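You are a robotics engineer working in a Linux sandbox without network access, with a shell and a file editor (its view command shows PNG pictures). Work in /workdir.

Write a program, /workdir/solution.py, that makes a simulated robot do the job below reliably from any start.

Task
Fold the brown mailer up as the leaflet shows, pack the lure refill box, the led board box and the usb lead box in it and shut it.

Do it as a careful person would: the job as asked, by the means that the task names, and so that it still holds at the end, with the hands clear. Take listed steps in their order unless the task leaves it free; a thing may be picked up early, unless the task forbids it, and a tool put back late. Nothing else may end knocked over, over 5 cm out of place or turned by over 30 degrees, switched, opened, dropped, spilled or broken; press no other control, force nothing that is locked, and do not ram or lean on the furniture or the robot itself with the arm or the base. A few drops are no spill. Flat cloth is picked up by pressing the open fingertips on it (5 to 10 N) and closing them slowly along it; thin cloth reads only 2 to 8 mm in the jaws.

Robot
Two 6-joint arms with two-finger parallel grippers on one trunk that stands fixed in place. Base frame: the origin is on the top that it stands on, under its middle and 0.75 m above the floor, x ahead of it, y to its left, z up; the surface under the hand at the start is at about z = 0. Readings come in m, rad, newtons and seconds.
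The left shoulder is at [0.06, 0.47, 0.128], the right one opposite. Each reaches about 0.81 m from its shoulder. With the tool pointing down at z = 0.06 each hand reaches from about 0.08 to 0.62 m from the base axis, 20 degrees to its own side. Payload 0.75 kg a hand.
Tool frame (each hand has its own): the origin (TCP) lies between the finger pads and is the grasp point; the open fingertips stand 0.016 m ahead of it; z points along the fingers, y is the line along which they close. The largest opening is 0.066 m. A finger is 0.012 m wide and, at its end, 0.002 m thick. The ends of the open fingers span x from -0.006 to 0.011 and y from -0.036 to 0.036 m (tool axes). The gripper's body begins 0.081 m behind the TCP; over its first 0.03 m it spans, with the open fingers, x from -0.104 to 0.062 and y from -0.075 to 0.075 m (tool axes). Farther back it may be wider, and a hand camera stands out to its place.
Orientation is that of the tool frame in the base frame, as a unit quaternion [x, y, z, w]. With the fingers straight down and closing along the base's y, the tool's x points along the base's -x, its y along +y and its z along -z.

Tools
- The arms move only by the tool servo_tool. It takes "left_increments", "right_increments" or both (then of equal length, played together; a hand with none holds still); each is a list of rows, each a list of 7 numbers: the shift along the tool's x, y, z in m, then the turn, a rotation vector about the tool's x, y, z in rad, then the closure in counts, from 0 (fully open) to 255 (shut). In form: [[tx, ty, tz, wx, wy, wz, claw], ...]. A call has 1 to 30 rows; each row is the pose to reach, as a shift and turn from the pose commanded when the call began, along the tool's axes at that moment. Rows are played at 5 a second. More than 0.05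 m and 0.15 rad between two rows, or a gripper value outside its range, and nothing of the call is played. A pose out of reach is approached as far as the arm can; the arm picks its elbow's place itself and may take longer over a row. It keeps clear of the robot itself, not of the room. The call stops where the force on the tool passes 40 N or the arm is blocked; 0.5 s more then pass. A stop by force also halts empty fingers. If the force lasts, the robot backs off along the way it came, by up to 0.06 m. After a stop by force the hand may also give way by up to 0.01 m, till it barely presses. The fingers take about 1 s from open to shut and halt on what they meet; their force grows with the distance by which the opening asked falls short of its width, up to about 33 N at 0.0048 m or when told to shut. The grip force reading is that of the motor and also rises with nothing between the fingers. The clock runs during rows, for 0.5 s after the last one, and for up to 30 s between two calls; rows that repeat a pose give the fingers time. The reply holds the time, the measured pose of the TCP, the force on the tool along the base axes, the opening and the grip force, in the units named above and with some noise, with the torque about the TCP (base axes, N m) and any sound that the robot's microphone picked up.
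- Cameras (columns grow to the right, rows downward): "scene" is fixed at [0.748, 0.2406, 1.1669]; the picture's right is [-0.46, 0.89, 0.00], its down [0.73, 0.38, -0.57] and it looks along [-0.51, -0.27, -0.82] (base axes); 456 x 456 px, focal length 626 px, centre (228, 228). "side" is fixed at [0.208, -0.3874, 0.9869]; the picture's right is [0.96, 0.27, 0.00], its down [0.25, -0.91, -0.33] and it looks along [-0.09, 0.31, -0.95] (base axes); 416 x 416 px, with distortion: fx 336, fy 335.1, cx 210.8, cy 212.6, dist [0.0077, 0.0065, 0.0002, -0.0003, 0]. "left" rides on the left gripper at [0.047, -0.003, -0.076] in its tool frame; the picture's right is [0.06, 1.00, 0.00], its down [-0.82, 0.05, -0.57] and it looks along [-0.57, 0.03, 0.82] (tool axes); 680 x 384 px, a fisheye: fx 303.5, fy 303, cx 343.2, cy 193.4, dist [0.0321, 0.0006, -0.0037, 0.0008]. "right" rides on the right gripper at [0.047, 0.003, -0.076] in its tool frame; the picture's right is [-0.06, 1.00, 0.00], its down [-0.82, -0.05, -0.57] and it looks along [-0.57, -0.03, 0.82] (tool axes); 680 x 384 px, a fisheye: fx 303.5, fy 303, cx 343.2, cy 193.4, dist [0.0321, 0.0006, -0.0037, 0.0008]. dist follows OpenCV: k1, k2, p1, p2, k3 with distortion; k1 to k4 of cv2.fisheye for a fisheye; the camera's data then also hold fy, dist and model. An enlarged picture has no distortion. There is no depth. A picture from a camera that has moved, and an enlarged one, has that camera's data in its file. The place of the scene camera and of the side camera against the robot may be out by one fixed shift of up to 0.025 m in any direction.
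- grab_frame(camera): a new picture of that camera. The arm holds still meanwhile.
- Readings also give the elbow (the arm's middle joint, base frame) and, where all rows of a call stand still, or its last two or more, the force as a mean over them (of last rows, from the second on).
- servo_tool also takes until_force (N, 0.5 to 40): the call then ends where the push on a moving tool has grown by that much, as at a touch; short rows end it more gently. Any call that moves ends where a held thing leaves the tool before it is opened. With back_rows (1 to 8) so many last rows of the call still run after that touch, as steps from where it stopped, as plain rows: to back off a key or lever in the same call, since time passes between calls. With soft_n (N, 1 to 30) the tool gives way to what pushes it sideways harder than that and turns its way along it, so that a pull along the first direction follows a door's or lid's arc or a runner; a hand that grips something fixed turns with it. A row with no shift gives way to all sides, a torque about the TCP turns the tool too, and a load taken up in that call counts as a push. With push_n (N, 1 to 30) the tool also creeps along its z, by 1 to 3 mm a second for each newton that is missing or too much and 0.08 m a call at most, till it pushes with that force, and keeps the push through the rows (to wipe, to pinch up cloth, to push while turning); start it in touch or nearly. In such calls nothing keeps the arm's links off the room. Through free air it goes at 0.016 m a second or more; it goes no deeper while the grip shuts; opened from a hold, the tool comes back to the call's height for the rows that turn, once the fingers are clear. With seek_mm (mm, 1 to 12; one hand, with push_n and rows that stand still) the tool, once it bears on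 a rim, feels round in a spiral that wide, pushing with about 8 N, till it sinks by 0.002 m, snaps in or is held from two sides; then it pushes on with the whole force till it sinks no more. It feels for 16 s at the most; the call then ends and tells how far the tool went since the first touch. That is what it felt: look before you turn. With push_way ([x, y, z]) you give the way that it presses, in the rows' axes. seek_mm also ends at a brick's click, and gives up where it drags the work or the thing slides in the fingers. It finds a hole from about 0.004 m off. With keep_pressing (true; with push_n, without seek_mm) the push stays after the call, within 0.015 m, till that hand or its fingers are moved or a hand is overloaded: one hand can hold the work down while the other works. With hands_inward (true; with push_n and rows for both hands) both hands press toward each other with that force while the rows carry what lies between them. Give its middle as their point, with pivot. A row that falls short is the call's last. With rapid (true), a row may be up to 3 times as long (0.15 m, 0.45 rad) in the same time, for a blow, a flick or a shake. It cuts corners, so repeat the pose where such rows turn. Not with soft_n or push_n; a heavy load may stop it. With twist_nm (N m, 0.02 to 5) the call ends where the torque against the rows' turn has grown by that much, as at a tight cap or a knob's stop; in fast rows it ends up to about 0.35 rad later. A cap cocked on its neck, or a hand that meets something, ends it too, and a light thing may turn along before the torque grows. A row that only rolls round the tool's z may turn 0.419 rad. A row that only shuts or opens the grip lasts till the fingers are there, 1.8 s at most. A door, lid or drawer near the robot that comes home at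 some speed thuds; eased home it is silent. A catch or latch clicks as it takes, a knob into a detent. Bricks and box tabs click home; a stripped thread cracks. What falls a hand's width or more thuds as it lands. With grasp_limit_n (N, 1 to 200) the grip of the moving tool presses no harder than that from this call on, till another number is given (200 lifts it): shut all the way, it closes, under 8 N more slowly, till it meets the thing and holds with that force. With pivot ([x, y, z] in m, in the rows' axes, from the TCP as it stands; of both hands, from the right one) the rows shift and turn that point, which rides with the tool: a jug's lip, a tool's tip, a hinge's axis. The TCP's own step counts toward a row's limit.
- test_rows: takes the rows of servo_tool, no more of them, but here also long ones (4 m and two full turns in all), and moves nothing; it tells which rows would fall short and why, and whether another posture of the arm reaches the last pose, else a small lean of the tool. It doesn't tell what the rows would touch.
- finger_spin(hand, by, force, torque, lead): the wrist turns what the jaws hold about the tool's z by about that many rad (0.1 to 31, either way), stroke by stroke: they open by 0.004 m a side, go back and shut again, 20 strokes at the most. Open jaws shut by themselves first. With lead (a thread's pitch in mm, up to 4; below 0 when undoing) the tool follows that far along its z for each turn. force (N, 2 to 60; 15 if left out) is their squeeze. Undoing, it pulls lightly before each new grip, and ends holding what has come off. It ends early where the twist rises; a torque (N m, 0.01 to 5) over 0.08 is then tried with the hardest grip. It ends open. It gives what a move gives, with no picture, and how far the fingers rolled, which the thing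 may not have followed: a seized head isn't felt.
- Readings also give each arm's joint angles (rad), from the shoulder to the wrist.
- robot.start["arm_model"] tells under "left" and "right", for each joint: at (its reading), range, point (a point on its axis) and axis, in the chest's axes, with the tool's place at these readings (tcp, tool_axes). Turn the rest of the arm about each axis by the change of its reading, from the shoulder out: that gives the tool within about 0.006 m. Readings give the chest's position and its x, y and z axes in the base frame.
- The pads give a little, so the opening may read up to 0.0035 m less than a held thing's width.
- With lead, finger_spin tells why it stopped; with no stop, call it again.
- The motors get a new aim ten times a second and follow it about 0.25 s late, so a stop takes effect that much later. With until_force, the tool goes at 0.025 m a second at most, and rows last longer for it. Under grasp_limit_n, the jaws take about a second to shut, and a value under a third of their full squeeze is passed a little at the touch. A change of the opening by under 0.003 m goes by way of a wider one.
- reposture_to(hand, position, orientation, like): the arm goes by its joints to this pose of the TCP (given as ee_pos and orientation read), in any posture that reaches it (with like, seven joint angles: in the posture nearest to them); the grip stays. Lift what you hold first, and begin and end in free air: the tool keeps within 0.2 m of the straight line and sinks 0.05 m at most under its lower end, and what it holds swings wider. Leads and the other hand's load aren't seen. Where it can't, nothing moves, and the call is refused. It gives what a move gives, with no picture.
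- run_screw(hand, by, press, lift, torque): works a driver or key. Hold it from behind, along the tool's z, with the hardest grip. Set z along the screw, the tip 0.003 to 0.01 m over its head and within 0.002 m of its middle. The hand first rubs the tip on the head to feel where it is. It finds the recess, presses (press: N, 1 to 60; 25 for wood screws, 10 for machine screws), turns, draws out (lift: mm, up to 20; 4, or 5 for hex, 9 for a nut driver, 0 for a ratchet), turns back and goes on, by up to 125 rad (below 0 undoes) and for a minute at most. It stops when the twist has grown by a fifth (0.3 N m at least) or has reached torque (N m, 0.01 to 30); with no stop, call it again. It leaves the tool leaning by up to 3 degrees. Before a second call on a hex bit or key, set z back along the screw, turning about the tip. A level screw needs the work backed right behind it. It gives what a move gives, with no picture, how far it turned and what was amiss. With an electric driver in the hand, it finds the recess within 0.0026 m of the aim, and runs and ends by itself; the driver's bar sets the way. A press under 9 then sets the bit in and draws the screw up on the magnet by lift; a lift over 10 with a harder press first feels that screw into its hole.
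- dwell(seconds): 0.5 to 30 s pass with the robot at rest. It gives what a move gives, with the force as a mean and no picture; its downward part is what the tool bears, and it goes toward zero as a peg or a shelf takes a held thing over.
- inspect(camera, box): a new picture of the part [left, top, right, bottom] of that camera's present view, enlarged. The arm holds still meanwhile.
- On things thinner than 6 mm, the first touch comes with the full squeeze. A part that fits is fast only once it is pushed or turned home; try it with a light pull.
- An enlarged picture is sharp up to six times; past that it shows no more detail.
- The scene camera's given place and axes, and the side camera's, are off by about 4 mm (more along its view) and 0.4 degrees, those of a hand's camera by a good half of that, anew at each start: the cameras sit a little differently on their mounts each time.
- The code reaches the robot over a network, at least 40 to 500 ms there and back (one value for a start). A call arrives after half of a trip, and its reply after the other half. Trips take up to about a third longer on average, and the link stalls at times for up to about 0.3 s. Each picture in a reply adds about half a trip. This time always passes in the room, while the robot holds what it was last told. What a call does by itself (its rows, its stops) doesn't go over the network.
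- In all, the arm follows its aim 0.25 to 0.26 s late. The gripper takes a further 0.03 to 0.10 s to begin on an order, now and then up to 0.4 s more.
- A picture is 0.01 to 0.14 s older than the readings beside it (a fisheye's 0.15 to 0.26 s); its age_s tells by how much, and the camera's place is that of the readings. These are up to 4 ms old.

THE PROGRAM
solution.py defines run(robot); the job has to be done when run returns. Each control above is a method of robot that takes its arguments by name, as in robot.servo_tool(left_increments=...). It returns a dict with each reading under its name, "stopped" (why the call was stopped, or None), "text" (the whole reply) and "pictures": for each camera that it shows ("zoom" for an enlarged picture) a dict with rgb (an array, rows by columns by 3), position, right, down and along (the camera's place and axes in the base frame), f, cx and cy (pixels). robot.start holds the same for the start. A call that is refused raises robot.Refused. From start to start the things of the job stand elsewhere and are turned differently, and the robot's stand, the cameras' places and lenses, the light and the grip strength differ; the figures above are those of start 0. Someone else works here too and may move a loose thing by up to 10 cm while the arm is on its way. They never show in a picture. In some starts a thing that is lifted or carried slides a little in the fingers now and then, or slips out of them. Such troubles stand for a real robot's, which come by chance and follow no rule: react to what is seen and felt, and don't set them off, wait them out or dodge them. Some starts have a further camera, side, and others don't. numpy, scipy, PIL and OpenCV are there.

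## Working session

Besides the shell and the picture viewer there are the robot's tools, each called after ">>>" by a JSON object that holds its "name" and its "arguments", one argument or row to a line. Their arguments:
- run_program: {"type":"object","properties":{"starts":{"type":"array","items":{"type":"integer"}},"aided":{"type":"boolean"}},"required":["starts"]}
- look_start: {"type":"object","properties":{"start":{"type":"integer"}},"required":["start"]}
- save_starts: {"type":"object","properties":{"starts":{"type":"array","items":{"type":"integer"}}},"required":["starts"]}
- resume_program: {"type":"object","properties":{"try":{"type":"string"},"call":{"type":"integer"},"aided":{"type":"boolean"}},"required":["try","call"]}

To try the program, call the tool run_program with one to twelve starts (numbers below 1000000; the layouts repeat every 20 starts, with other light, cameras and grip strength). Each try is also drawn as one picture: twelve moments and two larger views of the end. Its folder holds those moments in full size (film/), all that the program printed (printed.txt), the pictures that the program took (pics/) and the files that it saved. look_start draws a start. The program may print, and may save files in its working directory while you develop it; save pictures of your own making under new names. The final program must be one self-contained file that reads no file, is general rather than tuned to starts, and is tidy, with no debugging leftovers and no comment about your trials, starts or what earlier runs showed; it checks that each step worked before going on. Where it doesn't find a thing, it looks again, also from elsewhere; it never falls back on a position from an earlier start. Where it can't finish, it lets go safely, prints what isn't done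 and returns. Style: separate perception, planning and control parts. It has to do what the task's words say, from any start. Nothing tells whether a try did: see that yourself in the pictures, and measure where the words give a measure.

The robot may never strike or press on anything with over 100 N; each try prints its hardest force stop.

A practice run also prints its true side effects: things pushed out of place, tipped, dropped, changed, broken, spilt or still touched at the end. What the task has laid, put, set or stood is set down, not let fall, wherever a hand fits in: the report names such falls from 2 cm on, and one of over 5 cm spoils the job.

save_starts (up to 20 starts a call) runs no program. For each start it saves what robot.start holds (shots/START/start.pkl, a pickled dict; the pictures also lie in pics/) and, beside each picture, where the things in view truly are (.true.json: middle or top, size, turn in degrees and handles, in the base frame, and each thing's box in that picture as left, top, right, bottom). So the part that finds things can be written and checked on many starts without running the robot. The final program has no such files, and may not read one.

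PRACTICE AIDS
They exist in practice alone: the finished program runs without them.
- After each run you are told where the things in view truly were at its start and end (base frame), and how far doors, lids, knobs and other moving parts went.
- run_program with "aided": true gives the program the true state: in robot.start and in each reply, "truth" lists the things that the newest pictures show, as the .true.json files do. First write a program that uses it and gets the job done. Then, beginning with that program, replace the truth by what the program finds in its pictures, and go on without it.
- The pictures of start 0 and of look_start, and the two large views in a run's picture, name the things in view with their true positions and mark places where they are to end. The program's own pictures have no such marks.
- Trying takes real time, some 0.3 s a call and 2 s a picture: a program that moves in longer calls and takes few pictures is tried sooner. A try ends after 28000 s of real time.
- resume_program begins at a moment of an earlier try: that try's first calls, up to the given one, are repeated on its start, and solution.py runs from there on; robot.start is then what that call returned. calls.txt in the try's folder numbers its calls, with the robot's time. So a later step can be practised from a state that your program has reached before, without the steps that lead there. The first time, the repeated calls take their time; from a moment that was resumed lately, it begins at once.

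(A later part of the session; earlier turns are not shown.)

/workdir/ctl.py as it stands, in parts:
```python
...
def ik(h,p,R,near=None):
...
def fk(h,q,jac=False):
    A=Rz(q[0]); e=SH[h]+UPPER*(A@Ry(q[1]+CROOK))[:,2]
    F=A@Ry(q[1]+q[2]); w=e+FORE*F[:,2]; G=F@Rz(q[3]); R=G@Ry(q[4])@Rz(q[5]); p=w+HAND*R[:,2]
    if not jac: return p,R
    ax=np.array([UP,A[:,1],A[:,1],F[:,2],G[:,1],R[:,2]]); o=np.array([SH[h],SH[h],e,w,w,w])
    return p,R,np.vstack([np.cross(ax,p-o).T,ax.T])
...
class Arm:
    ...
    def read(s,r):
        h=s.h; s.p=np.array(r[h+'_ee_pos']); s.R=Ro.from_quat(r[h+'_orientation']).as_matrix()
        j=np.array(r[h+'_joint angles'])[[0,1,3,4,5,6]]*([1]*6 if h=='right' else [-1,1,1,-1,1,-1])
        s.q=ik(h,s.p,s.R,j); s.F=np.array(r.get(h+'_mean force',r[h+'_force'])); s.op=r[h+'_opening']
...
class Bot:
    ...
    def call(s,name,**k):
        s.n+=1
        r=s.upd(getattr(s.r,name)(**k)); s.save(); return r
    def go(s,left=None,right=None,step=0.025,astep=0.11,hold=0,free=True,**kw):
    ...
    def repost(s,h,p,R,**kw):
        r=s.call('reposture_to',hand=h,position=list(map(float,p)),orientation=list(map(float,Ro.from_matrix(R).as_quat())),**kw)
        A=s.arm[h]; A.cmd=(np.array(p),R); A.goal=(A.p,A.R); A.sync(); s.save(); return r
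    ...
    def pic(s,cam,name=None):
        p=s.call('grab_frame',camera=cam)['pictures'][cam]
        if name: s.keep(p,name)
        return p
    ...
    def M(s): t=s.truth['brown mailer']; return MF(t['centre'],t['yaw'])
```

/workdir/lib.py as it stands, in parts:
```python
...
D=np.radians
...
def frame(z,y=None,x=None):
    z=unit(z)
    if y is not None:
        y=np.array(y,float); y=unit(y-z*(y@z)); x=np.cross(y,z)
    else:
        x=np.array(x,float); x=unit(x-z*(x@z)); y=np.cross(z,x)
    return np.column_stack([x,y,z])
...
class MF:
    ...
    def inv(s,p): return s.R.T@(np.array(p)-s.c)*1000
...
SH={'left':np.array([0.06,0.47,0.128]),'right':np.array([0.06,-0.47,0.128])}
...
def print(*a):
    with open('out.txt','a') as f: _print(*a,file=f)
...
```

View /workdir/my/g.png

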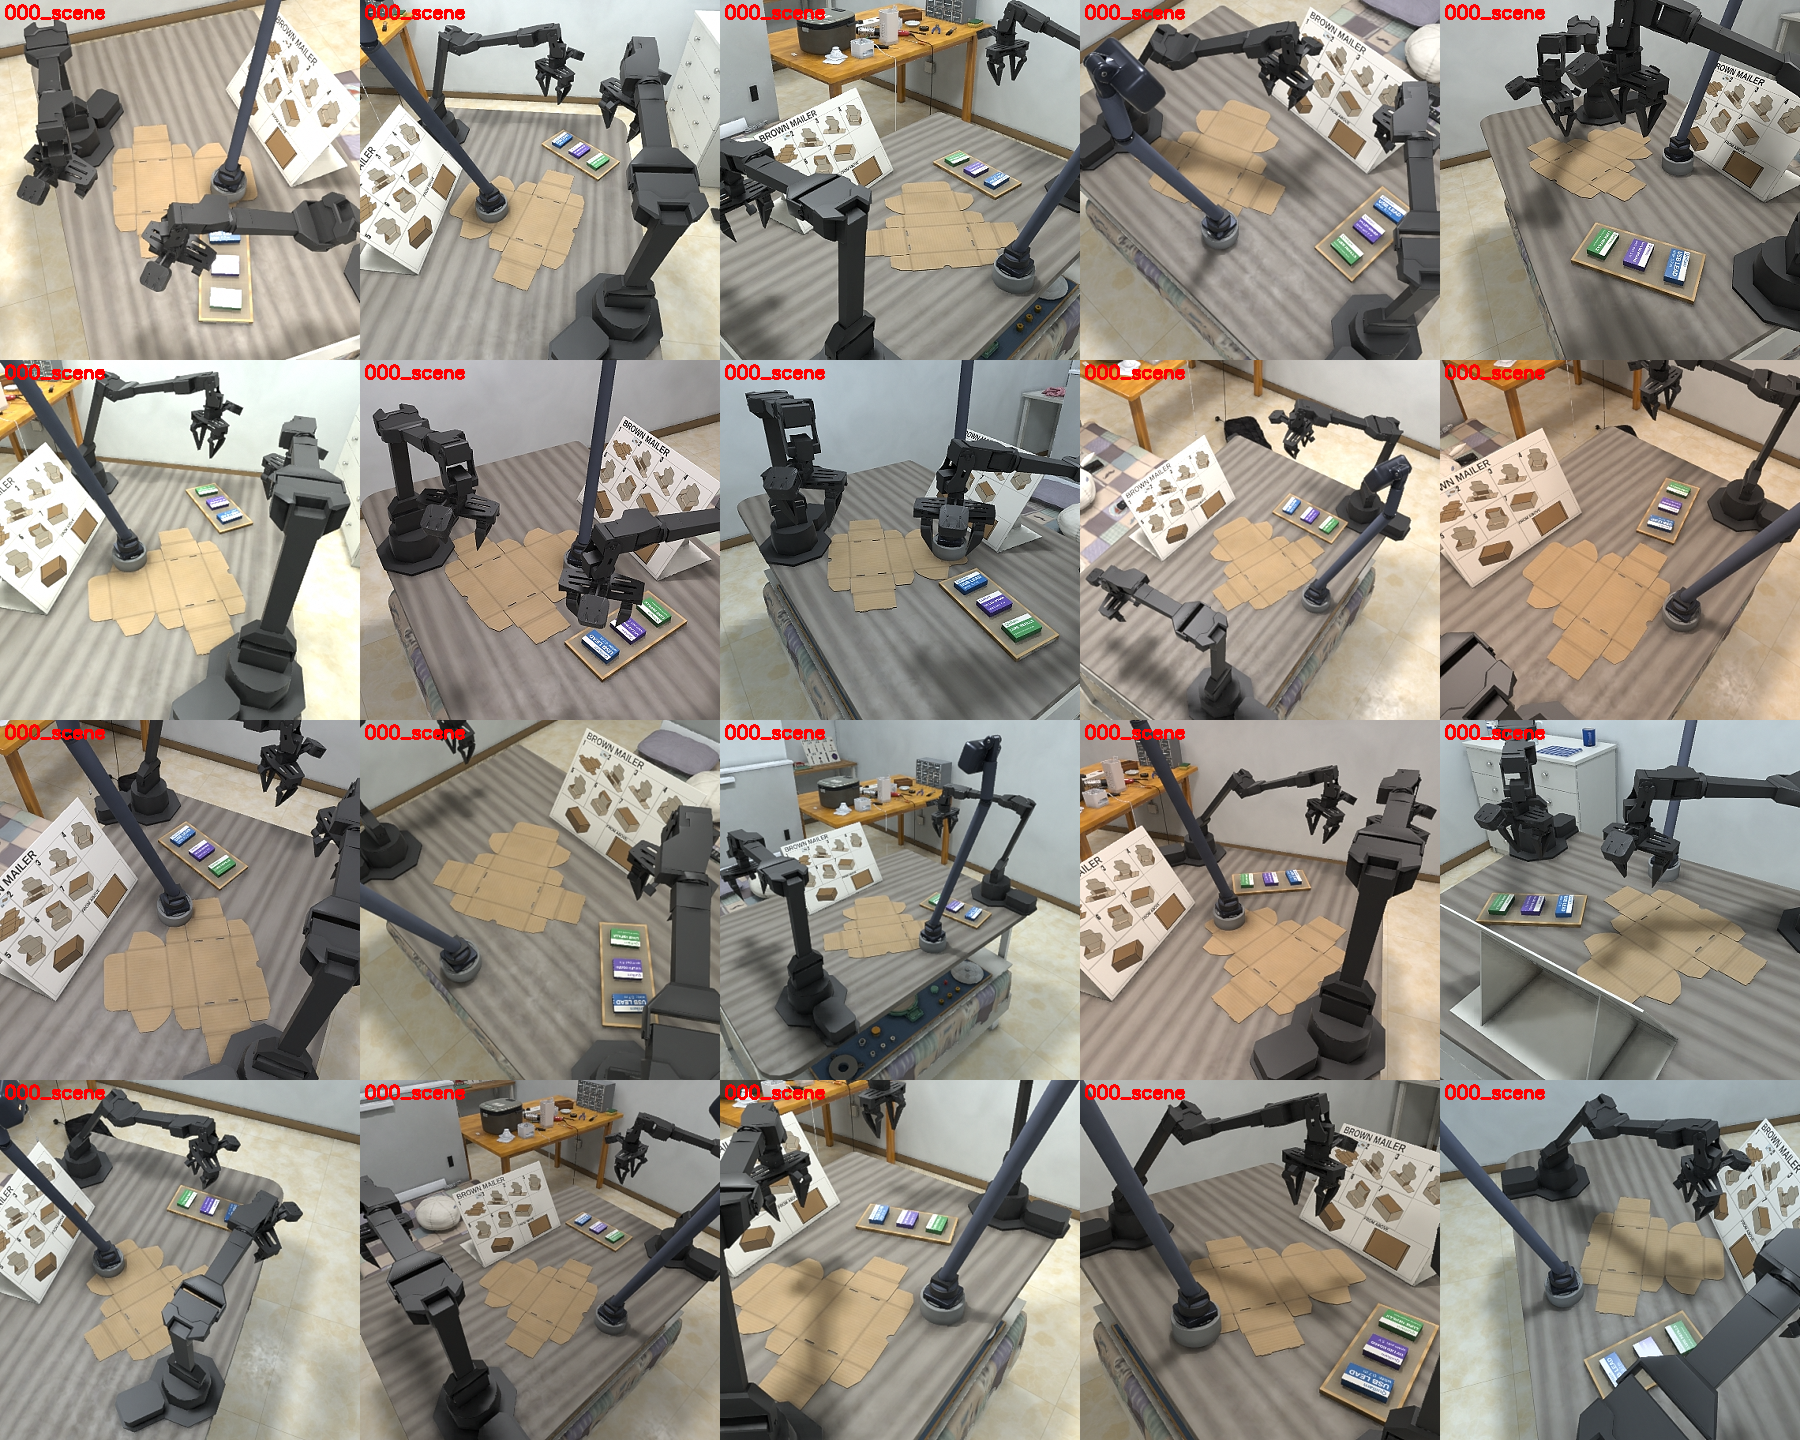

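View /workdir/my/g2.png

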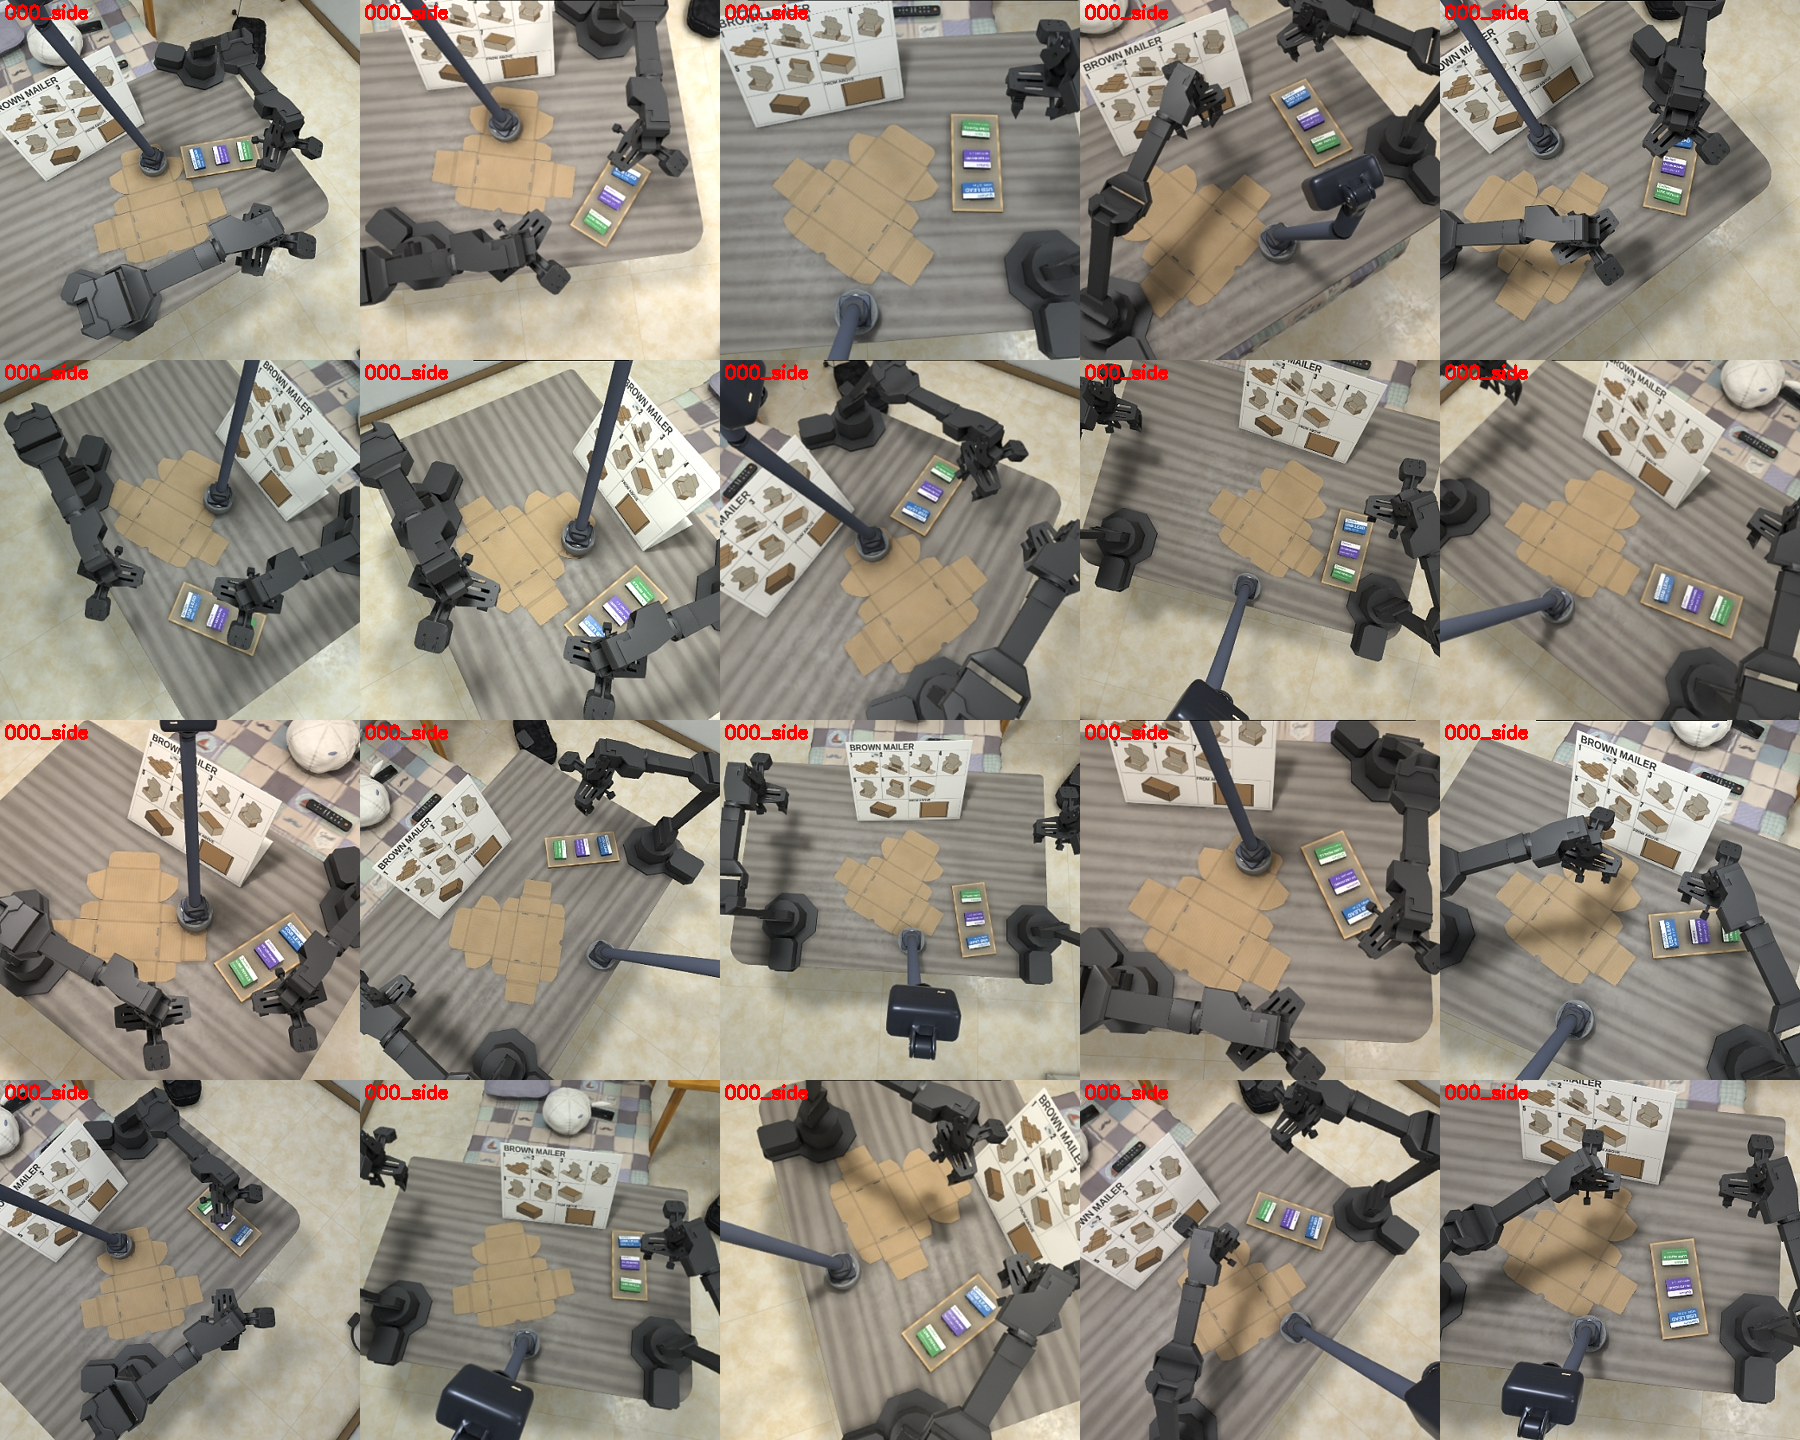

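```bash
mkdir -p /workdir/src; cd /workdir; python3 - <<'E'
import pickle,json
st=pickle.load(open('shots/8/start.pkl','rb'))
print({k:(v if k!='pictures' else None) for k,v in st.items() if k not in('text','arm_model') and not k.startswith('right')})
for k,p in st['pictures'].items(): print(k,{a:b for a,b in p.items() if a!='rgb'})
T=json.load(open('shots/8/pics/000_side.true.json'))
for t in (T if isinstance(T,list) else T['things'])[:40]: print(str(t)[:260])
E
```

```text
{'stopped': None, 'time': 0.0, 'left_ee_pos': [0.3958, 0.4706, 0.2049], 'left_orientation': [0.0, 1.0, -0.001, -0.004], 'left_force': [-0.5, 0.1, 0.0], 'left_torque': [0.01, 0.01, -0.02], 'left_opening': 0.066, 'left_gripper_force': 0.1, 'left_joint angles': [-0.002, -0.068, 0.0, 1.73, 0.002, 1.491, -0.003], 'left_elbow': [0.1004, 0.4727, 0.432], 'chest position': [-0.0001, 0.0001, 0.1282], 'chest axes': [[1.0, 0.0, 0.0], [0.0, 1.0, 0.0], [0.0, 0.0, 1.0]], 'pictures': None}
scene {'position': array([-0.3807,  0.8636,  1.509 ]), 'right': array([-0.8194, -0.5732,  0.    ]), 'down': array([-0.449 ,  0.6418, -0.6217]), 'along': array([ 0.3564, -0.5094, -0.7833]), 'f': 626.4, 'cx': 228.0, 'cy': 228.0, 'age_s': 0.03}
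right {'position': array([ 0.237 , -0.3044,  0.4139]), 'right': array([ 0.0561,  0.9984, -0.0045]), 'down': array([ 0.8211, -0.0436,  0.5692]), 'along': array([ 0.568 , -0.0356, -0.8222]), 'f': 303.5, 'cx': 343.2, 'cy': 193.4, 'fy': 303.0, 'dist': array([ 0.0321,  0.0006, -0.0037,  0.0008]), 'model': 'fisheye', 'age_s': 0.166}
left {'position': array([0.3489, 0.4673, 0.2816]), 'right': array([-0.0601,  0.9982, -0.0016]), 'down': array([0.8212, 0.0504, 0.5685]), 'along': array([ 0.5675,  0.0328, -0.8227]), 'f': 303.5, 'cx': 343.2, 'cy': 193.4, 'fy': 303.0, 'dist': array([ 0.0321,  0.0006, -0.0037,  0.0008]), 'model': 'fisheye', 'age_s': 0.202}
side {'position': array([ 0.0978, -0.0435,  1.085 ]), 'right': array([ 0.2588, -0.9659,  0.    ]), 'down': array([-0.9646, -0.2584, -0.0532]), 'along': array([ 0.0514,  0.0138, -0.9986]), 'f': 341.3, 'cx': 210.8, 'cy': 212.6, 'fy': 340.4, 'dist': array([ 0.0077,  0.0065,  0.0002, -0.0003,  0.    ]), 'model': 'radial', 'age_s': 0.038}
{'name': 'brown mailer', 'centre': [0.206, -0.016, 0.002], 'size': [0.186, 0.113, 0.003], 'yaw': -109.0, 'tilt': 0, 'foot_top_z': [0.0, 0.003], 'box': [181, 169, 249, 231]}
{'name': 'lure refill box', 'centre': [0.133, -0.321, 0.02], 'size': [0.075, 0.046, 0.016], 'yaw': -94.0, 'tilt': 0, 'foot_top_z': [0.012, 0.028], 'box': [289, 236, 318, 257]}
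{'name': 'brown mailer inside', 'top': [0.21, -0.018, 0.003], 'size': [0.142, 0.086], 'yaw': -109.0}
{'name': 'led board box', 'centre': [0.221, -0.322, 0.02], 'size': [0.07, 0.05, 0.016], 'yaw': -91.0, 'tilt': 0, 'foot_top_z': [0.012, 0.028], 'box': [297, 209, 324, 230]}
{'name': 'usb lead box', 'centre': [0.309, -0.322, 0.021], 'size': [0.08, 0.042, 0.017], 'yaw': -87.0, 'tilt': 0, 'foot_top_z': [0.012, 0.029], 'box': [303, 183, 332, 202]}
{'name': 'spares board', 'centre': [0.221, -0.322, 0.006], 'size': [0.13, 0.28, 0.012], 'yaw': -91.0, 'tilt': 0, 'foot_top_z': [0.0, 0.012], 'box': [278, 172, 339, 268]}
{'name': 'brown mailer right lid wing', 'centre': [0.338, -0.172, 0.002], 'handles': [[0.341, -0.198, 0.002]], 'moves': 'turns', 'axis': [-0.95, 0.32, 0.0], 'pivot': [0.343, -0.15, 0.002], 'now': 0.0, 'shut_open': [90.0, 0.0], 'box': [257, 157, 285, 184]}
{'name': 'brown mailer right back ear', 'centre': [0.251, -0.153, 0.002], 'handles': [[0.241, -0.17, 0.002]], 'moves': 'turns', 'axis': [-0.95, 0.32, 0.0], 'pivot': [0.261, -0.13, 0.002], 'now': 0.0, 'shut_open': [90.0, 0.0], 'box': [249, 185, 270, 208]}
{'name': 'brown mailer right inner wall', 'centre': [0.143, -0.2, 0.002], 'handles': [[0.136, -0.222, 0.002]], 'moves': 'turns', 'axis': [-0.95, 0.32, 0.0], 'pivot': [0.153, -0.171, 0.002], 'now': 0.0, 'shut_open': [90.0, 0.0], 'box': [248, 214, 282, 252]}
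{'name': 'brown mailer left inner wall', 'centre': [0.269, 0.167, 0.002], 'handles': [[0.276, 0.189, 0.002]], 'moves': 'turns', 'axis': [0.95, -0.32, 0.0], 'pivot': [0.259, 0.138, 0.002], 'now': 0.0, 'shut_open': [90.0, 0.0], 'box': [148, 148, 181, 186]}
{'name': 'brown mailer right wall top', 'centre': [0.154, -0.168, 0.002], 'moves': 'turns', 'axis': [-0.95, 0.32, 0.0], 'pivot': [0.156, -0.164, 0.002], 'now': 0.0, 'shut_open': [90.0, 0.0], 'box': [247, 213, 266, 242]}
{'name': 'brown mailer right outer wall', 'centre': [0.166, -0.135, 0.002], 'moves': 'turns', 'axis': [-0.95, 0.32, 0.0], 'pivot': [0.176, -0.105, 0.002], 'now': -0.0, 'shut_open': [90.0, 0.0], 'box': [230, 201, 266, 242]}
{'name': 'brown mailer left wall top', 'centre': [0.258, 0.135, 0.002], 'moves': 'turns', 'axis': [0.95, -0.32, 0.0], 'pivot': [0.257, 0.132, 0.002], 'now': 0.0, 'shut_open': [90.0, 0.0], 'box': [163, 158, 183, 187]}
{'name': 'brown mailer lid', 'centre': [0.371, -0.073, 0.002], 'moves': 'turns', 'axis': [-0.32, -0.95, 0.0], 'pivot': [0.319, -0.055, 0.002], 'now': -0.0, 'shut_open': [90.0, 0.0], 'box': [214, 127, 276, 183]}
{'name': 'brown mailer tuck flap', 'centre': [0.449, -0.099, 0.002], 'handles': [[0.468, -0.106, 0.002]], 'moves': 'turns', 'axis': [-0.32, -0.95, 0.0], 'pivot': [0.423, -0.09, 0.002], 'now': -0.0, 'shut_open': [90.0, 0.0], 'box': [235, 116, 281, 154]}
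{'name': 'brown mailer back wall', 'centre': [0.29, -0.045, 0.002], 'moves': 'turns', 'axis': [-0.32, -0.95, 0.0], 'pivot': [0.26, -0.035, 0.002], 'now': -0.0, 'shut_open': [90.0, 0.0], 'box': [201, 153, 259, 200]}
```

```bash
cd /workdir; cat > src/a_geometry.py <<'E'
"""Fold a roll-end mailer from its flat blank, pack three small boxes in it and shut it.

Lengths are in millimetres and angles in radians, unless a name or call says degrees.
Poses are 4 x 4 matrices in the robot's base frame.
"""
import itertools
from collections import namedtuple

import cv2
import numpy as np
from scipy import ndimage
from scipy.spatial.transform import Rotation

# ======================================================================================
# Geometry
# ======================================================================================

X, Y, Z = np.eye(3)
rad = np.radians


def vec(*values):
    return np.array(values, float)


def unit(v):
    v = np.asarray(v, float)
    return v / (np.linalg.norm(v, axis=-1, keepdims=True) + 1e-12)


def wrap(angle):
    return (angle + np.pi) % (2 * np.pi) - np.pi


def turn(rotvec):
    """Rotation matrix of a rotation vector."""
    return cv2.Rodrigues(np.asarray(rotvec, float))[0]


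def rotvec(R):
    return Rotation.from_matrix(R[:3, :3]).as_rotvec()


def pose(R=np.eye(3), p=(0, 0, 0)):
    T = np.eye(4)
    T[:3, :3] = R
    T[:3, 3] = p
    return T


def planar(x, y, yaw):
    return pose(turn(Z * yaw), (x, y, 0))


def heading(T):
    return np.arctan2(T[1, 0], T[0, 0])


def inverse(T):
    return pose(T[:3, :3].T, -T[:3, :3].T @ T[:3, 3])


def apply(T, points):
    return np.asarray(points, float) @ T[:3, :3].T + T[:3, 3]


def about(point, axis, angle):
    """The motion that turns space about a line."""
    R = turn(np.asarray(axis) * angle)
    return pose(R, point - R @ point)


def nudged(T, step):
    """T shifted by step[:3] and turned about its own origin by step[3:], in base axes."""
    return pose(turn(step[3:]) @ T[:3, :3], T[:3, 3] + step[:3])


def blend(A, B, share):
    return nudged(A, share * difference(A, B))


def difference(A, B):
    return np.concatenate([B[:3, 3] - A[:3, 3], rotvec(B[:3, :3] @ A[:3, :3].T)])


def axes(z, y):
    """Orientation with this z axis and its y axis as near to y as can be."""
    z = unit(z)
    y = unit(y - z * (y @ z))
    return np.column_stack([np.cross(y, z), y, z])
E
cat > src/b_mailer.py <<'E'


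# ======================================================================================
# The mailer: a tree of stiff panels joined by creases
# ======================================================================================
# Mailer frame: origin under the middle of the floor, x to the right, y toward the lid.

CARD = 3.0
FRONT_Y, BACK_Y, LID_Y, TUCK_Y, TUCK_END = -56.5, 56.5, 119.5, 229.1, 285.4
OUTER_X, TOP_X, INNER_X, INNER_END = 93.3, 156.5, 163.2, 223.7
EAR_X, EAR_END, WING_X, WING_END = 90.0, 142.0, 82.0, 135.8
WALL = 63.0


class Panel:
    """A convex piece of card, given where it lies in the flat blank."""

    def __init__(self, parent, hinge, outward, outline):
        self.parent = parent
        self.hinge = vec(*hinge, CARD / 2)
        self.outward = vec(*outward, 0)
        self.axis = np.cross(self.outward, Z)
        outline = np.array(outline, float)
        if cv2.contourArea(outline.astype(np.float32), oriented=True) < 0:
            outline = outline[::-1]
        self.outline = outline
        sides = unit(np.roll(outline, -1, 0) - outline)
        self.normals = np.column_stack([sides[:, 1], -sides[:, 0]])
        self.offsets = np.sum(self.normals * outline, 1)

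    def beyond(self, xy):
        """How far points of the panel's plane lie outside it (negative inside)."""
        return (xy @ self.normals.T - self.offsets).max(-1)


def make_panels():
    def both_x(half):
        return half + [(-x, y) for x, y in half[::-1]]

    def both_y(half):
        return half + [(x, -y) for x, y in half[::-1]]

    panels = {
        "floor": Panel(None, (0, 0), (0, 1), both_x([(OUTER_X, FRONT_Y), (OUTER_X, BACK_Y)])),
        "front": Panel("floor", (0, FRONT_Y), (0, -1), both_x([(EAR_X, FRONT_Y), (EAR_X, FRONT_Y - WALL)])),
        "back": Panel("floor", (0, BACK_Y), (0, 1), both_x([(EAR_X, BACK_Y), (EAR_X, LID_Y)])),
        "lid": Panel("back", (0, LID_Y), (0, 1), both_x([(WING_X, LID_Y), (WING_X, TUCK_Y)])),
        "tuck": Panel("lid", (0, TUCK_Y), (0, 1), both_x(
            [(77.2, TUCK_Y), (77.2, 263.5), (75.5, 272), (70.7, 279), (63.5, 283.7), (55, TUCK_END)])),
    }
    ear = [(EAR_X, 60.3), (138, 60.3), (EAR_END, 64), (EAR_END, 101.5), (117.5, 115.5), (EAR_X, 117.3)]
    wing = [(WING_X, 122), (90, 123), (98, 126.5), (109, 134), (118, 143), (127, 154), (WING_END, 168),
            (WING_END, 203), (WING_X, 221.5)]
    for s in (-1, 1):
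        def add(name, parent, x, outline):
            panels[name, s] = Panel(parent, (s * x, 0), (s, 0), [(s * u, v) for u, v in outline])

        add("front ear", "front", EAR_X, [(x, -y) for x, y in ear])
        add("back ear", "back", EAR_X, ear)
        add("wing", "lid", WING_X, wing)
        add("outer", "floor", OUTER_X, both_y([(OUTER_X, 57.5), (TOP_X, 57.5)]))
        add("top", ("outer", s), TOP_X, both_y([(TOP_X, 53.7), (INNER_X, 53.7)]))
        add("inner", ("top", s), INNER_X, both_y([(INNER_X, 53.7), (INNER_END, 50.7)]))
    return panels


PANELS = make_panels()
NAMES = list(PANELS)
CREASES = NAMES[1:]


class Mailer:
    """Where the mailer stands and how far each crease is folded."""

    def __init__(self, place, folds=None):
        self.place = place
        self.folds = dict(folds or dict.fromkeys(CREASES, 0.0))

    def folded(self, changes):
        return Mailer(self.place, {**self.folds, **changes})

    def moved(self, place):
        return Mailer(place, self.folds)

    def frames(self):
        """For each panel, the motion from the flat blank to where it is now."""
        frames = {"floor": self.place}
        for name in CREASES:
            panel = PANELS[name]
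            frames[name] = frames[panel.parent] @ about(panel.hinge, panel.axis, self.folds[name])
        return frames
E
cat > src/d_vision.py <<'E'


# ======================================================================================
# Perception
# ======================================================================================

class View:
    """One picture with its lens and the pose that its camera is believed to have."""

    def __init__(self, picture):
        self.rgb = picture["rgb"].astype(np.float32)
        self.focal = vec(picture["f"], picture.get("fy", picture["f"]))
        self.centre = vec(picture["cx"], picture["cy"]) - 0.5
        self.dist = picture.get("dist")
        self.fisheye = picture.get("model") == "fisheye"
        u, _, vt = np.linalg.svd(np.column_stack([picture[k] for k in ("right", "down", "along")]))
        self.pose = pose(u @ vt, 1000 * np.asarray(picture["position"]))
        self.size = self.rgb.shape[1::-1]
        smooth = cv2.GaussianBlur(self.rgb, (0, 0), 0.8) + 8
        self.light = np.log(smooth.mean(2))
        self.brown = np.log(smooth[..., 0] / smooth[..., 2])
        self.usable = np.ones(self.rgb.shape[:2], np.uint8)

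    def project(self, points, camera=None):
        p = apply(inverse(self.pose if camera is None else camera), points)
        if self.fisheye:
            r = np.hypot(p[..., 0], p[..., 1]) + 1e-9
            t = np.arctan2(r, p[..., 2])
            scale = t * np.polyval([*self.dist[::-1], 1], t * t) / r
        else:
            scale = 1 / np.maximum(p[..., 2], 1)
            if self.dist is not None:
                r2 = (p[..., 0] ** 2 + p[..., 1] ** 2) * scale ** 2
                scale = scale * (1 + self.dist[0] * r2 + self.dist[1] * r2 * r2)
        return self.centre + self.focal * p[..., :2] * scale[..., None]

    def rays(self, pixels):
        m = (np.asarray(pixels, float) - self.centre) / self.focal
        r = np.linalg.norm(m, axis=-1, keepdims=True) + 1e-9
        t = r
        for _ in range(4 if self.dist is not None else 0):
            t = r / np.polyval([*self.dist[:4 if self.fisheye else 2][::-1], 1], t * t)
        t = t if self.fisheye else np.arctan(t)
        return np.concatenate([m / r * np.sin(t), np.cos(t)], -1) @ self.pose[:3, :3].T

    @staticmethod
    def sample(layer, pixels, outside=0):
        grid = pixels.reshape(-1, pixels.shape[-2], 2).astype(np.float32)
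        return cv2.remap(layer, grid, None, cv2.INTER_LINEAR, borderValue=outside).reshape(pixels.shape[:-1])


Edges = namedtuple("Edges", "panel point outward crease")


def make_edges(spacing=5.0):
    """Points along the cut edges and creases of the blank, and round its four slots."""
    rows = []

    def trace(index, a, b, outward):
        count = max(1, int(np.linalg.norm(b - a) / spacing))
        for share in (np.arange(count) + 0.5) / count:
            p = a + share * (b - a)
            joined = [i for i, other in enumerate(PANELS.values()) if other.beyond(p + 0.3 * outward) < 0]
            name = NAMES[index]
            notch = name == "front" and abs(p[0]) < 14 and p[1] < -100
            tab = name[0] == "inner" and abs(p[0]) > INNER_END - 1 and 16 < abs(p[1]) < 43
            if not notch and not tab:
                rows.append((index, vec(*p, CARD / 2), vec(*outward, 0), bool(joined)))

    for index, panel in enumerate(PANELS.values()):
        for a, b, outward in zip(panel.outline, np.roll(panel.outline, -1, 0), panel.normals):
            trace(index, a, b, outward)
    return Edges(*map(np.array, zip(*rows)))


EDGES = make_edges()


def first_hit(frames, eye, targets):
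    """Which panel each ray from the eye through a target meets first, and at what share of the way."""
    share = np.full(len(targets), np.inf)
    which = np.full(len(targets), -1)
    for index, name in enumerate(NAMES):
        back = inverse(frames[name])
        origin, ways = apply(back, eye), (targets - eye) @ back[:3, :3].T
        t = (CARD / 2 - origin[2]) / (ways[:, 2] + 1e-12)
        hit = (t > 0) & (t < share) & (PANELS[name].beyond(origin[:2] + t[:, None] * ways[:, :2]) < 0)
        share[hit], which[hit] = t[hit], index
    return which, share


def outline_in(view, frames):
    """The edge points that should stand out against the surroundings in this view.

    Gives their panels, their places in the blank, their pixels and the outward normals in the picture.
    """
    T = np.array([frames[name] for name in NAMES])[EDGES.panel]
    R, eye = T[:, :3, :3], view.pose[:3, 3]
    points = np.einsum("nij,nj->ni", R, EDGES.point) + T[:, :3, 3]
    outward, normal = np.einsum("nij,nj->ni", R, EDGES.outward), R[:, :, 2]
    tangent = np.cross(outward, normal)
    away = unit(np.cross(tangent, points - eye))
    away *= np.sign(np.sum(away * outward, 1))[:, None]
    rim = np.sign(np.sum(away * normal, 1))[:, None] * CARD / 2
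    points = points + rim * normal
    keep = (first_hit(frames, eye, points + 0.8 * away)[0] < 0) & (first_hit(frames, eye, points + 4 * away)[0] < 0)
    pixels = view.project(points)
    along = unit(view.project(points + tangent) - pixels)
    across = np.column_stack([along[:, 1], -along[:, 0]])
    across *= np.sign(np.sum(across * (view.project(points + away) - pixels), 1))[:, None]
    keep &= view.sample(view.usable, pixels[None])[0] > 0
    return EDGES.panel[keep], (EDGES.point + rim * Z)[keep], pixels[keep], across[keep]


def find_steps(view, pixels, across, reach):
    """Along each normal, the offset and height of the likeliest step from card to not card."""
    offsets = np.arange(-reach - 3, reach + 3.1, 0.5)
    line = pixels[:, None] + offsets[:, None] * across[:, None]
    brown = view.sample(view.brown, line, np.nan)
    step = -ndimage.gaussian_filter1d(brown, 2.0, axis=1, order=1) * 6.5
    clear = ndimage.minimum_filter1d(view.sample(view.usable, line), 9, axis=1) > 0
    step = np.where(clear & np.isfinite(step), step, 0)[:, 5:-5]
    offsets = offsets[5:-5]
    peak = np.zeros_like(step, bool)
    peak[:, 1:-1] = (step[:, 1:-1] >= step[:, :-2]) & (step[:, 1:-1] > step[:, 2:])
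    peak[:, 1:-1] &= (step[:, :-2] > 0) & (step[:, 2:] > 0)
    best = np.argmax(np.where(peak, np.minimum(step, 0.25), 0) * np.exp(-0.5 * (offsets / reach) ** 2), 1)
    best = np.clip(best, 1, len(offsets) - 2)
    rows = np.arange(len(best))
    before, at, after = step[rows, best - 1], step[rows, best], step[rows, best + 1]
    fine = 0.25 * (before - after) / np.minimum(before - 2 * at + after, -1e-9)
    return offsets[best] + np.clip(fine, -0.25, 0.25), np.where(peak[rows, best], at, 0)


def fit_outline(views, unpack, spread, reaches, start=None):
    """Find the parameters for which the mailer's outline lies on the edges in the views.

    unpack turns parameters into a Mailer and one camera pose per view; spread is their prior
    deviation from zero. Gives the parameters, their covariance and the share of edges that were met.
    """
    x = np.zeros(len(spread)) if start is None else start.copy()

    def pixels_of(params, matches):
        mailer, cameras = unpack(params)
        frames = mailer.frames()
        T = np.array([frames[name] for name in NAMES])
        return np.concatenate([
            np.sum((view.project(np.einsum("nij,nj->ni", T[panel, :3, :3], flat) + T[panel, :3, 3], camera)
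                    - seen) * across, 1)
            for view, camera, (panel, flat, seen, across) in zip(views, cameras, matches)])

    for reach in reaches:
        mailer, cameras = unpack(x)
        frames, matches, expected = mailer.frames(), [], 0
        for view, camera in zip(views, cameras):
            view.pose = camera
            panel, flat, pixels, across = outline_in(view, frames)
            offset, height = find_steps(view, pixels, across, reach) if len(pixels) else (np.zeros(0),) * 2
            good = height > 0.06
            matches.append((panel[good], flat[good], (pixels + offset[:, None] * across)[good], across[good]))
            expected += len(pixels)
        miss = pixels_of(x, matches)
        J = np.column_stack([(pixels_of(x + d, matches) - miss) / 1e-3 for d in np.diag(1e-3 * spread)])
        step = np.zeros(len(x))
        for scale in np.geomspace(reach, max(reach / 4, 0.8), 5):
            weight = 1 / (1 + ((miss + J @ step) / scale) ** 2) ** 2 / max(reach / 3, 1.0) ** 2
            information = J.T @ (weight[:, None] * J) + np.eye(len(x))
            step = -np.linalg.solve(information, J.T @ (weight * miss) + x / spread)
        x = x + step * spread
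    for view, camera in zip(views, unpack(x)[1]):
        view.pose = camera
    met = np.sum(np.abs(miss + J @ step) < 1.5)
    return x, np.linalg.inv(information) * np.outer(spread, spread), met, met / max(expected, 1)
E
cat > dev.py <<'E'
import glob,os,pickle,json,sys
for _f in sorted(glob.glob('/workdir/src/*.py')): exec(compile(open(_f).read(),_f,'exec'))
np.set_printoptions(precision=2,suppress=True,linewidth=200)
def sheet(ims,out='/workdir/my/g.png',n=2,H=None):
    H=H or max(i.shape[0] for i in ims)
    ims=[cv2.resize(i,(int(i.shape[1]*H/i.shape[0]),H),interpolation=cv2.INTER_AREA) if i.shape[0]!=H else i for i in ims]
    rows=[np.hstack(ims[i:i+n]) for i in range(0,len(ims),n)]; W=max(r.shape[1] for r in rows)
    cv2.imwrite(out,np.vstack([np.pad(r,((0,0),(0,W-r.shape[1]),(0,0))) for r in rows]))
def overlay(v,m,k=1,text=''):
    im=cv2.resize(v.rgb[:,:,::-1].astype(np.uint8),None,fx=k,fy=k,interpolation=cv2.INTER_CUBIC)
    us=cv2.resize(v.usable,None,fx=k,fy=k,interpolation=cv2.INTER_NEAREST)==0; im[us,0]=np.minimum(im[us,0],195)+60
    for u in outline_in(v,m.frames())[2]: cv2.circle(im,tuple((((u+.5)*k-.5)*8).astype(int)),9,(0,0,255),-1,cv2.LINE_AA,3)
    cv2.putText(im,text,(4,16),0,0.5,(0,255,255),1)
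    return im
E
cat > t1.py <<'E'
from dev import *
ims=[]
for i in range(3):
    p,r,tr=pickle.load(open(f'runs/015_start8/h{i}.pkl','rb'))
    v=View(p); m=Mailer(planar(206,-16,rad(-109.35))); C=v.pose.copy()
    v.usable=1-cv2.dilate((v.rgb.mean(2)<62).astype(np.uint8),np.ones((1,1)))
    v.usable=1-cv2.dilate(cv2.morphologyEx(1-v.usable,cv2.MORPH_OPEN,np.ones((5,5))),np.ones((5,5)))
    ims.append(overlay(v,m))
    x,cov,met,sh=fit_outline([v],lambda x:(m,[nudged(C,x)]),vec(10,10,10,.08,.08,.08),[30,20,12,8,5,3,3,2])
    tcp=1000*np.array(r['left_ee_pos']); T=v.pose@inverse(C)
    print(x[:3],np.degrees(x[3:]),np.sqrt(np.diag(cov))[:3],met,round(sh,2),'tcp err',apply(T,tcp)-tcp,r['left_joint angles'])
    ims.append(overlay(v,m))
sheet(ims)
E
python3 t1.py
```

```text
[-5.43  1.47 -6.43] [-2.46  2.56  4.41] [2.66 1.79 0.66] 35 0.88 tcp err [-8.39 -2.54 -5.76] [1.159, 0.393, 0.0, 1.642, -0.279, 1.447, -0.653]
[-2.59  3.61 -7.28] [-3.15  2.96  3.13] [0.41 0.57 0.23] 87 0.97 tcp err [-6.44 -1.45 -6.37] [1.079, 0.874, 0.0, 0.796, -0.311, 1.773, -0.843]
[-4.28  2.01 -3.53] [-1.83  3.46  4.36] [1.   0.63 0.88] 80 0.94 tcp err [-8.95 -1.11 -3.02] [1.4, 0.534, 0.0, 1.464, -0.201, 1.566, -0.464]
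```

View /workdir/my/g.png

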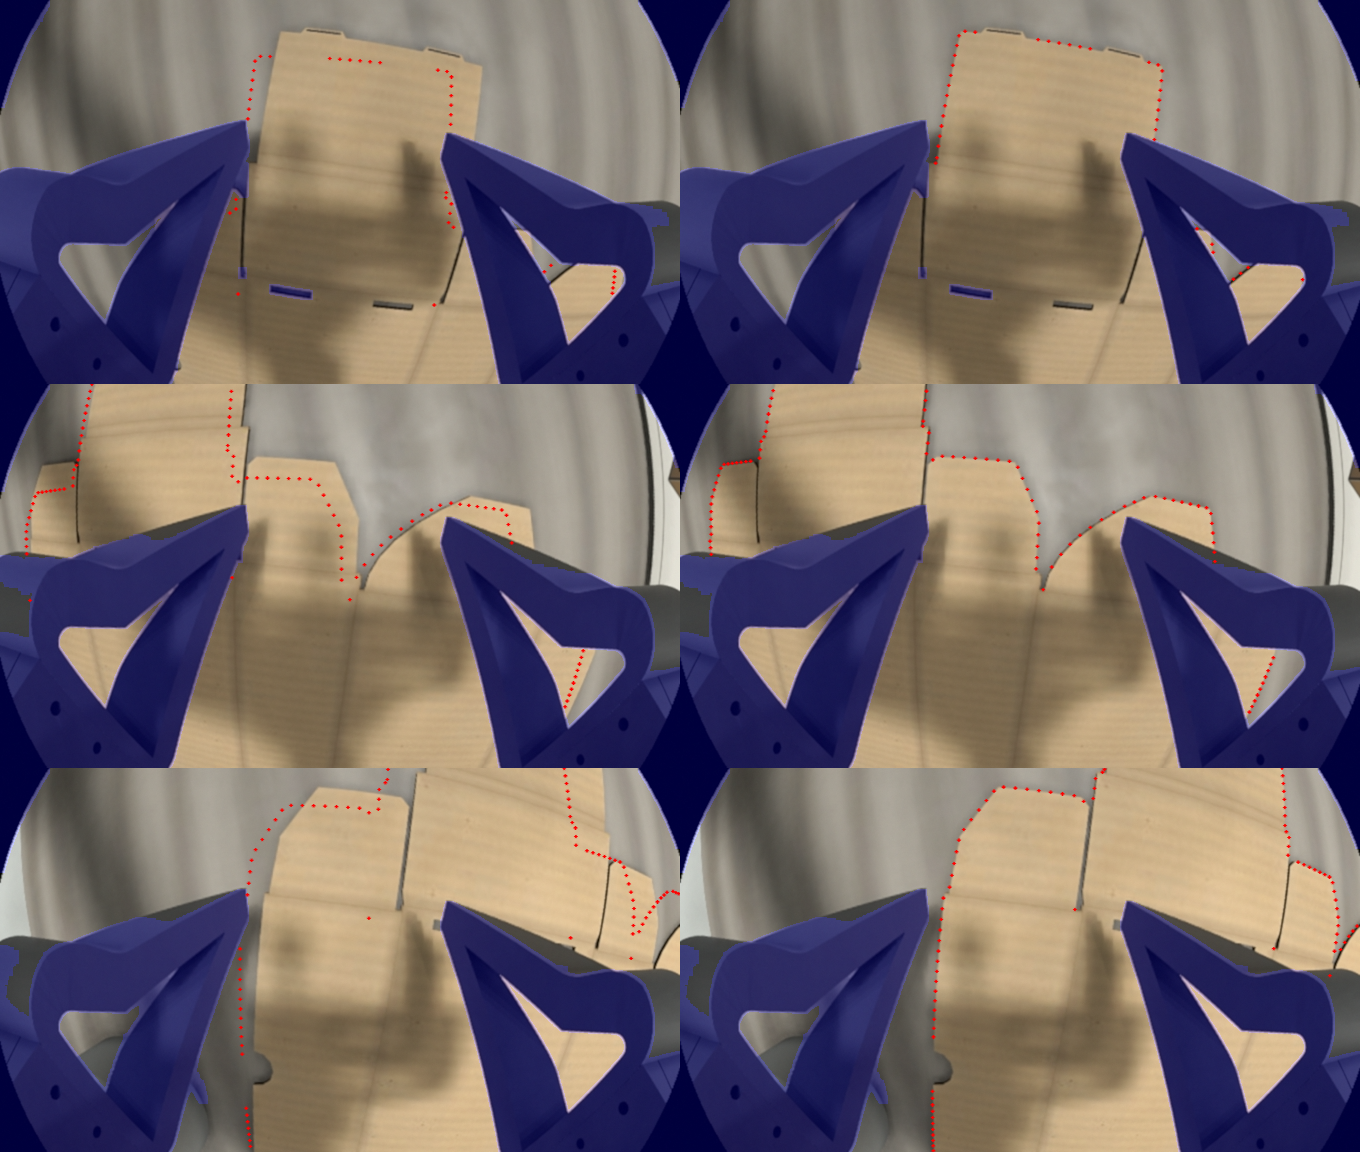

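```bash
cd /workdir; cat > solution.py <<'E'
import sys; sys.path.insert(0,'/workdir')
from ctl import *
def run(robot):
    b=Bot(robot); M=b.M(); rng=np.random.default_rng(1)
    b.repost('right',np.array([0.3,-0.6,0.3]),np.diag([-1.,1,-1]))
    for h,s in(('left',1),('right',-1)):
        k=0
        while k<28:
            az=rng.uniform(0,2*np.pi); le=D(rng.uniform(0,55)); ro=rng.uniform(0,2*np.pi)
            z=np.array([np.sin(le)*np.cos(az),np.sin(le)*np.sin(az),-np.cos(le)])
            R=frame(z=z,x=[np.cos(ro),np.sin(ro),0])
            p=np.array([rng.uniform(0.12,0.36),s*rng.uniform(-0.12,0.25),rng.uniform(0.07,0.14)])
            a=R@[-0.57,0,0.82]; c=p+R@[0.047,0,-0.076]
            if a[2]>-0.6: continue
            t=M.inv(c-a*c[2]/a[2])
            if np.hypot(t[0],t[1]-50)>130: continue
            w=p-0.2*z
            if np.linalg.norm(w-SH[h])>0.585 or w[0]<0.16 or w[0]>0.42 or np.hypot(*(w-SH[h])[:2])<0.2: continue
            q=ik(h,p,R)
            if q[4]<0.25 or q[4]>2.1 or abs(q[3])>2.6 or abs(q[5])>2.9 or q[1]>1.18: continue
            if (p+R@[-0.104,0,-0.11])[2]<0.06: continue
            j=np.insert(q*([1]*6 if h=='right' else [-1,1,1,-1,1,-1]),2,0)
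            try: b.repost(h,p,R,like=list(map(float,j)))
            except robot.Refused as e: print(e); continue
            b.call('dwell',seconds=0.5); b.pic(h,f'{h}{k}'); k+=1
            if k%7==0:
                for i,sg in enumerate((1,-1)):
                    A=b.arm[h]; q0=A.q.copy()
                    b.go(**{h:[(*fk(h,q0+sg*np.array([.04,.04,-.06,.06,.06,.06])),0),(*fk(h,q0),0)]},hold=2); b.pic(h,f'{h}{k-1}b{i}')
        b.repost(h,np.array([0.3,s*0.6,0.3]),np.diag([-1.,1,-1]))
E
```

```text
(no output)
```

>>> {"name": "run_program", "arguments": {
  "starts": [8],
  "aided": true
}}

```text
start 8: the program ran to its end; ended at 301 s after 203 calls; force stops 0; side effects: none; picture: runs/016_start8/film.png
truly, at the start (base frame, m): brown mailer middle [0.206, -0.016, 0.002], turned -109.0 degrees; lure refill box middle [0.133, -0.321, 0.02], turned -94.0 degrees; brown mailer inside top [0.21, -0.018, 0.003], turned -109.0 degrees; led board box middle [0.221, -0.322, 0.02], turned -91.0 degrees; usb lead box middle [0.309, -0.322, 0.021], turned -87.0 degrees; spares board middle [0.221, -0.322, 0.006], turned -91.0 degrees; brown mailer right lid wing middle [0.338, -0.172, 0.002], turned to 0.0 degrees (shut 90.0, open 0.0); brown mailer right back ear middle [0.251, -0.153, 0.002], turned to 0.0 degrees (shut 90.0, open 0.0); brown mailer right inner wall middle [0.143, -0.2, 0.002], turned to 0.0 degrees (shut 90.0, open 0.0); brown mailer left inner wall middle [0.269, 0.167, 0.002], turned to 0.0 degrees (shut 90.0, open 0.0); brown mailer right wall top middle [0.154, -0.168, 0.002], turned to 0.0 degrees (shut 90.0, open 0.0); brown mailer right outer wall middle [0.166, -0.135, 0.002], turned to -0.0 degrees (shut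 90.0, open 0.0); brown mailer left wall top middle [0.258, 0.135, 0.002], turned to 0.0 degrees (shut 90.0, open 0.0); brown mailer lid middle [0.371, -0.073, 0.002], turned to -0.0 degrees (shut 90.0, open 0.0); brown mailer tuck flap middle [0.449, -0.099, 0.002], turned to -0.0 degrees (shut 90.0, open 0.0); brown mailer back wall middle [0.29, -0.045, 0.002], turned to -0.0 degrees (shut 90.0, open 0.0)
truly, at the end (base frame, m): brown mailer middle [0.206, -0.016, 0.002], turned -109.0 degrees; lure refill box middle [0.133, -0.321, 0.02], turned -94.0 degrees; brown mailer inside top [0.21, -0.018, 0.003], turned -109.0 degrees; led board box middle [0.221, -0.322, 0.02], turned -91.0 degrees; usb lead box middle [0.309, -0.322, 0.021], turned -87.0 degrees; spares board middle [0.221, -0.322, 0.006], turned -91.0 degrees
truly, parts that move: brown mailer right lid wing turns from 90 (shut) to 0 (open) degrees: 0 at the start, 0 to 0 on the way, 0 at the end; brown mailer right back ear turns from 90 (shut) to 0 (open) degrees: 0 at the start, 0 to 0 on the way, 0 at the end; brown mailer right inner wall turns from 90 (shut) to 0 (open) degrees: 0 at the start, 0 to 0 on the way, 0 at the end; brown mailer left inner wall turns from 90 (shut) to 0 (open) degrees: 0 at the start, 0 to 0 on the way, 0 at the end; brown mailer right wall top turns from 90 (shut) to 0 (open) degrees: 0 at the start, 0 to 0 on the way, 0 at the end; brown mailer right outer wall turns from 90 (shut) to 0 (open) degrees: -0 at the start, -0 to -0 on the way, -0 at the end; brown mailer left wall top turns from 90 (shut) to 0 (open) degrees: 0 at the start, 0 to 0 on the way, 0 at the end; brown mailer lid turns from 90 (shut) to 0 (open) degrees: -0 at the start, -0 to -0 on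 the way, -0 at the end
```

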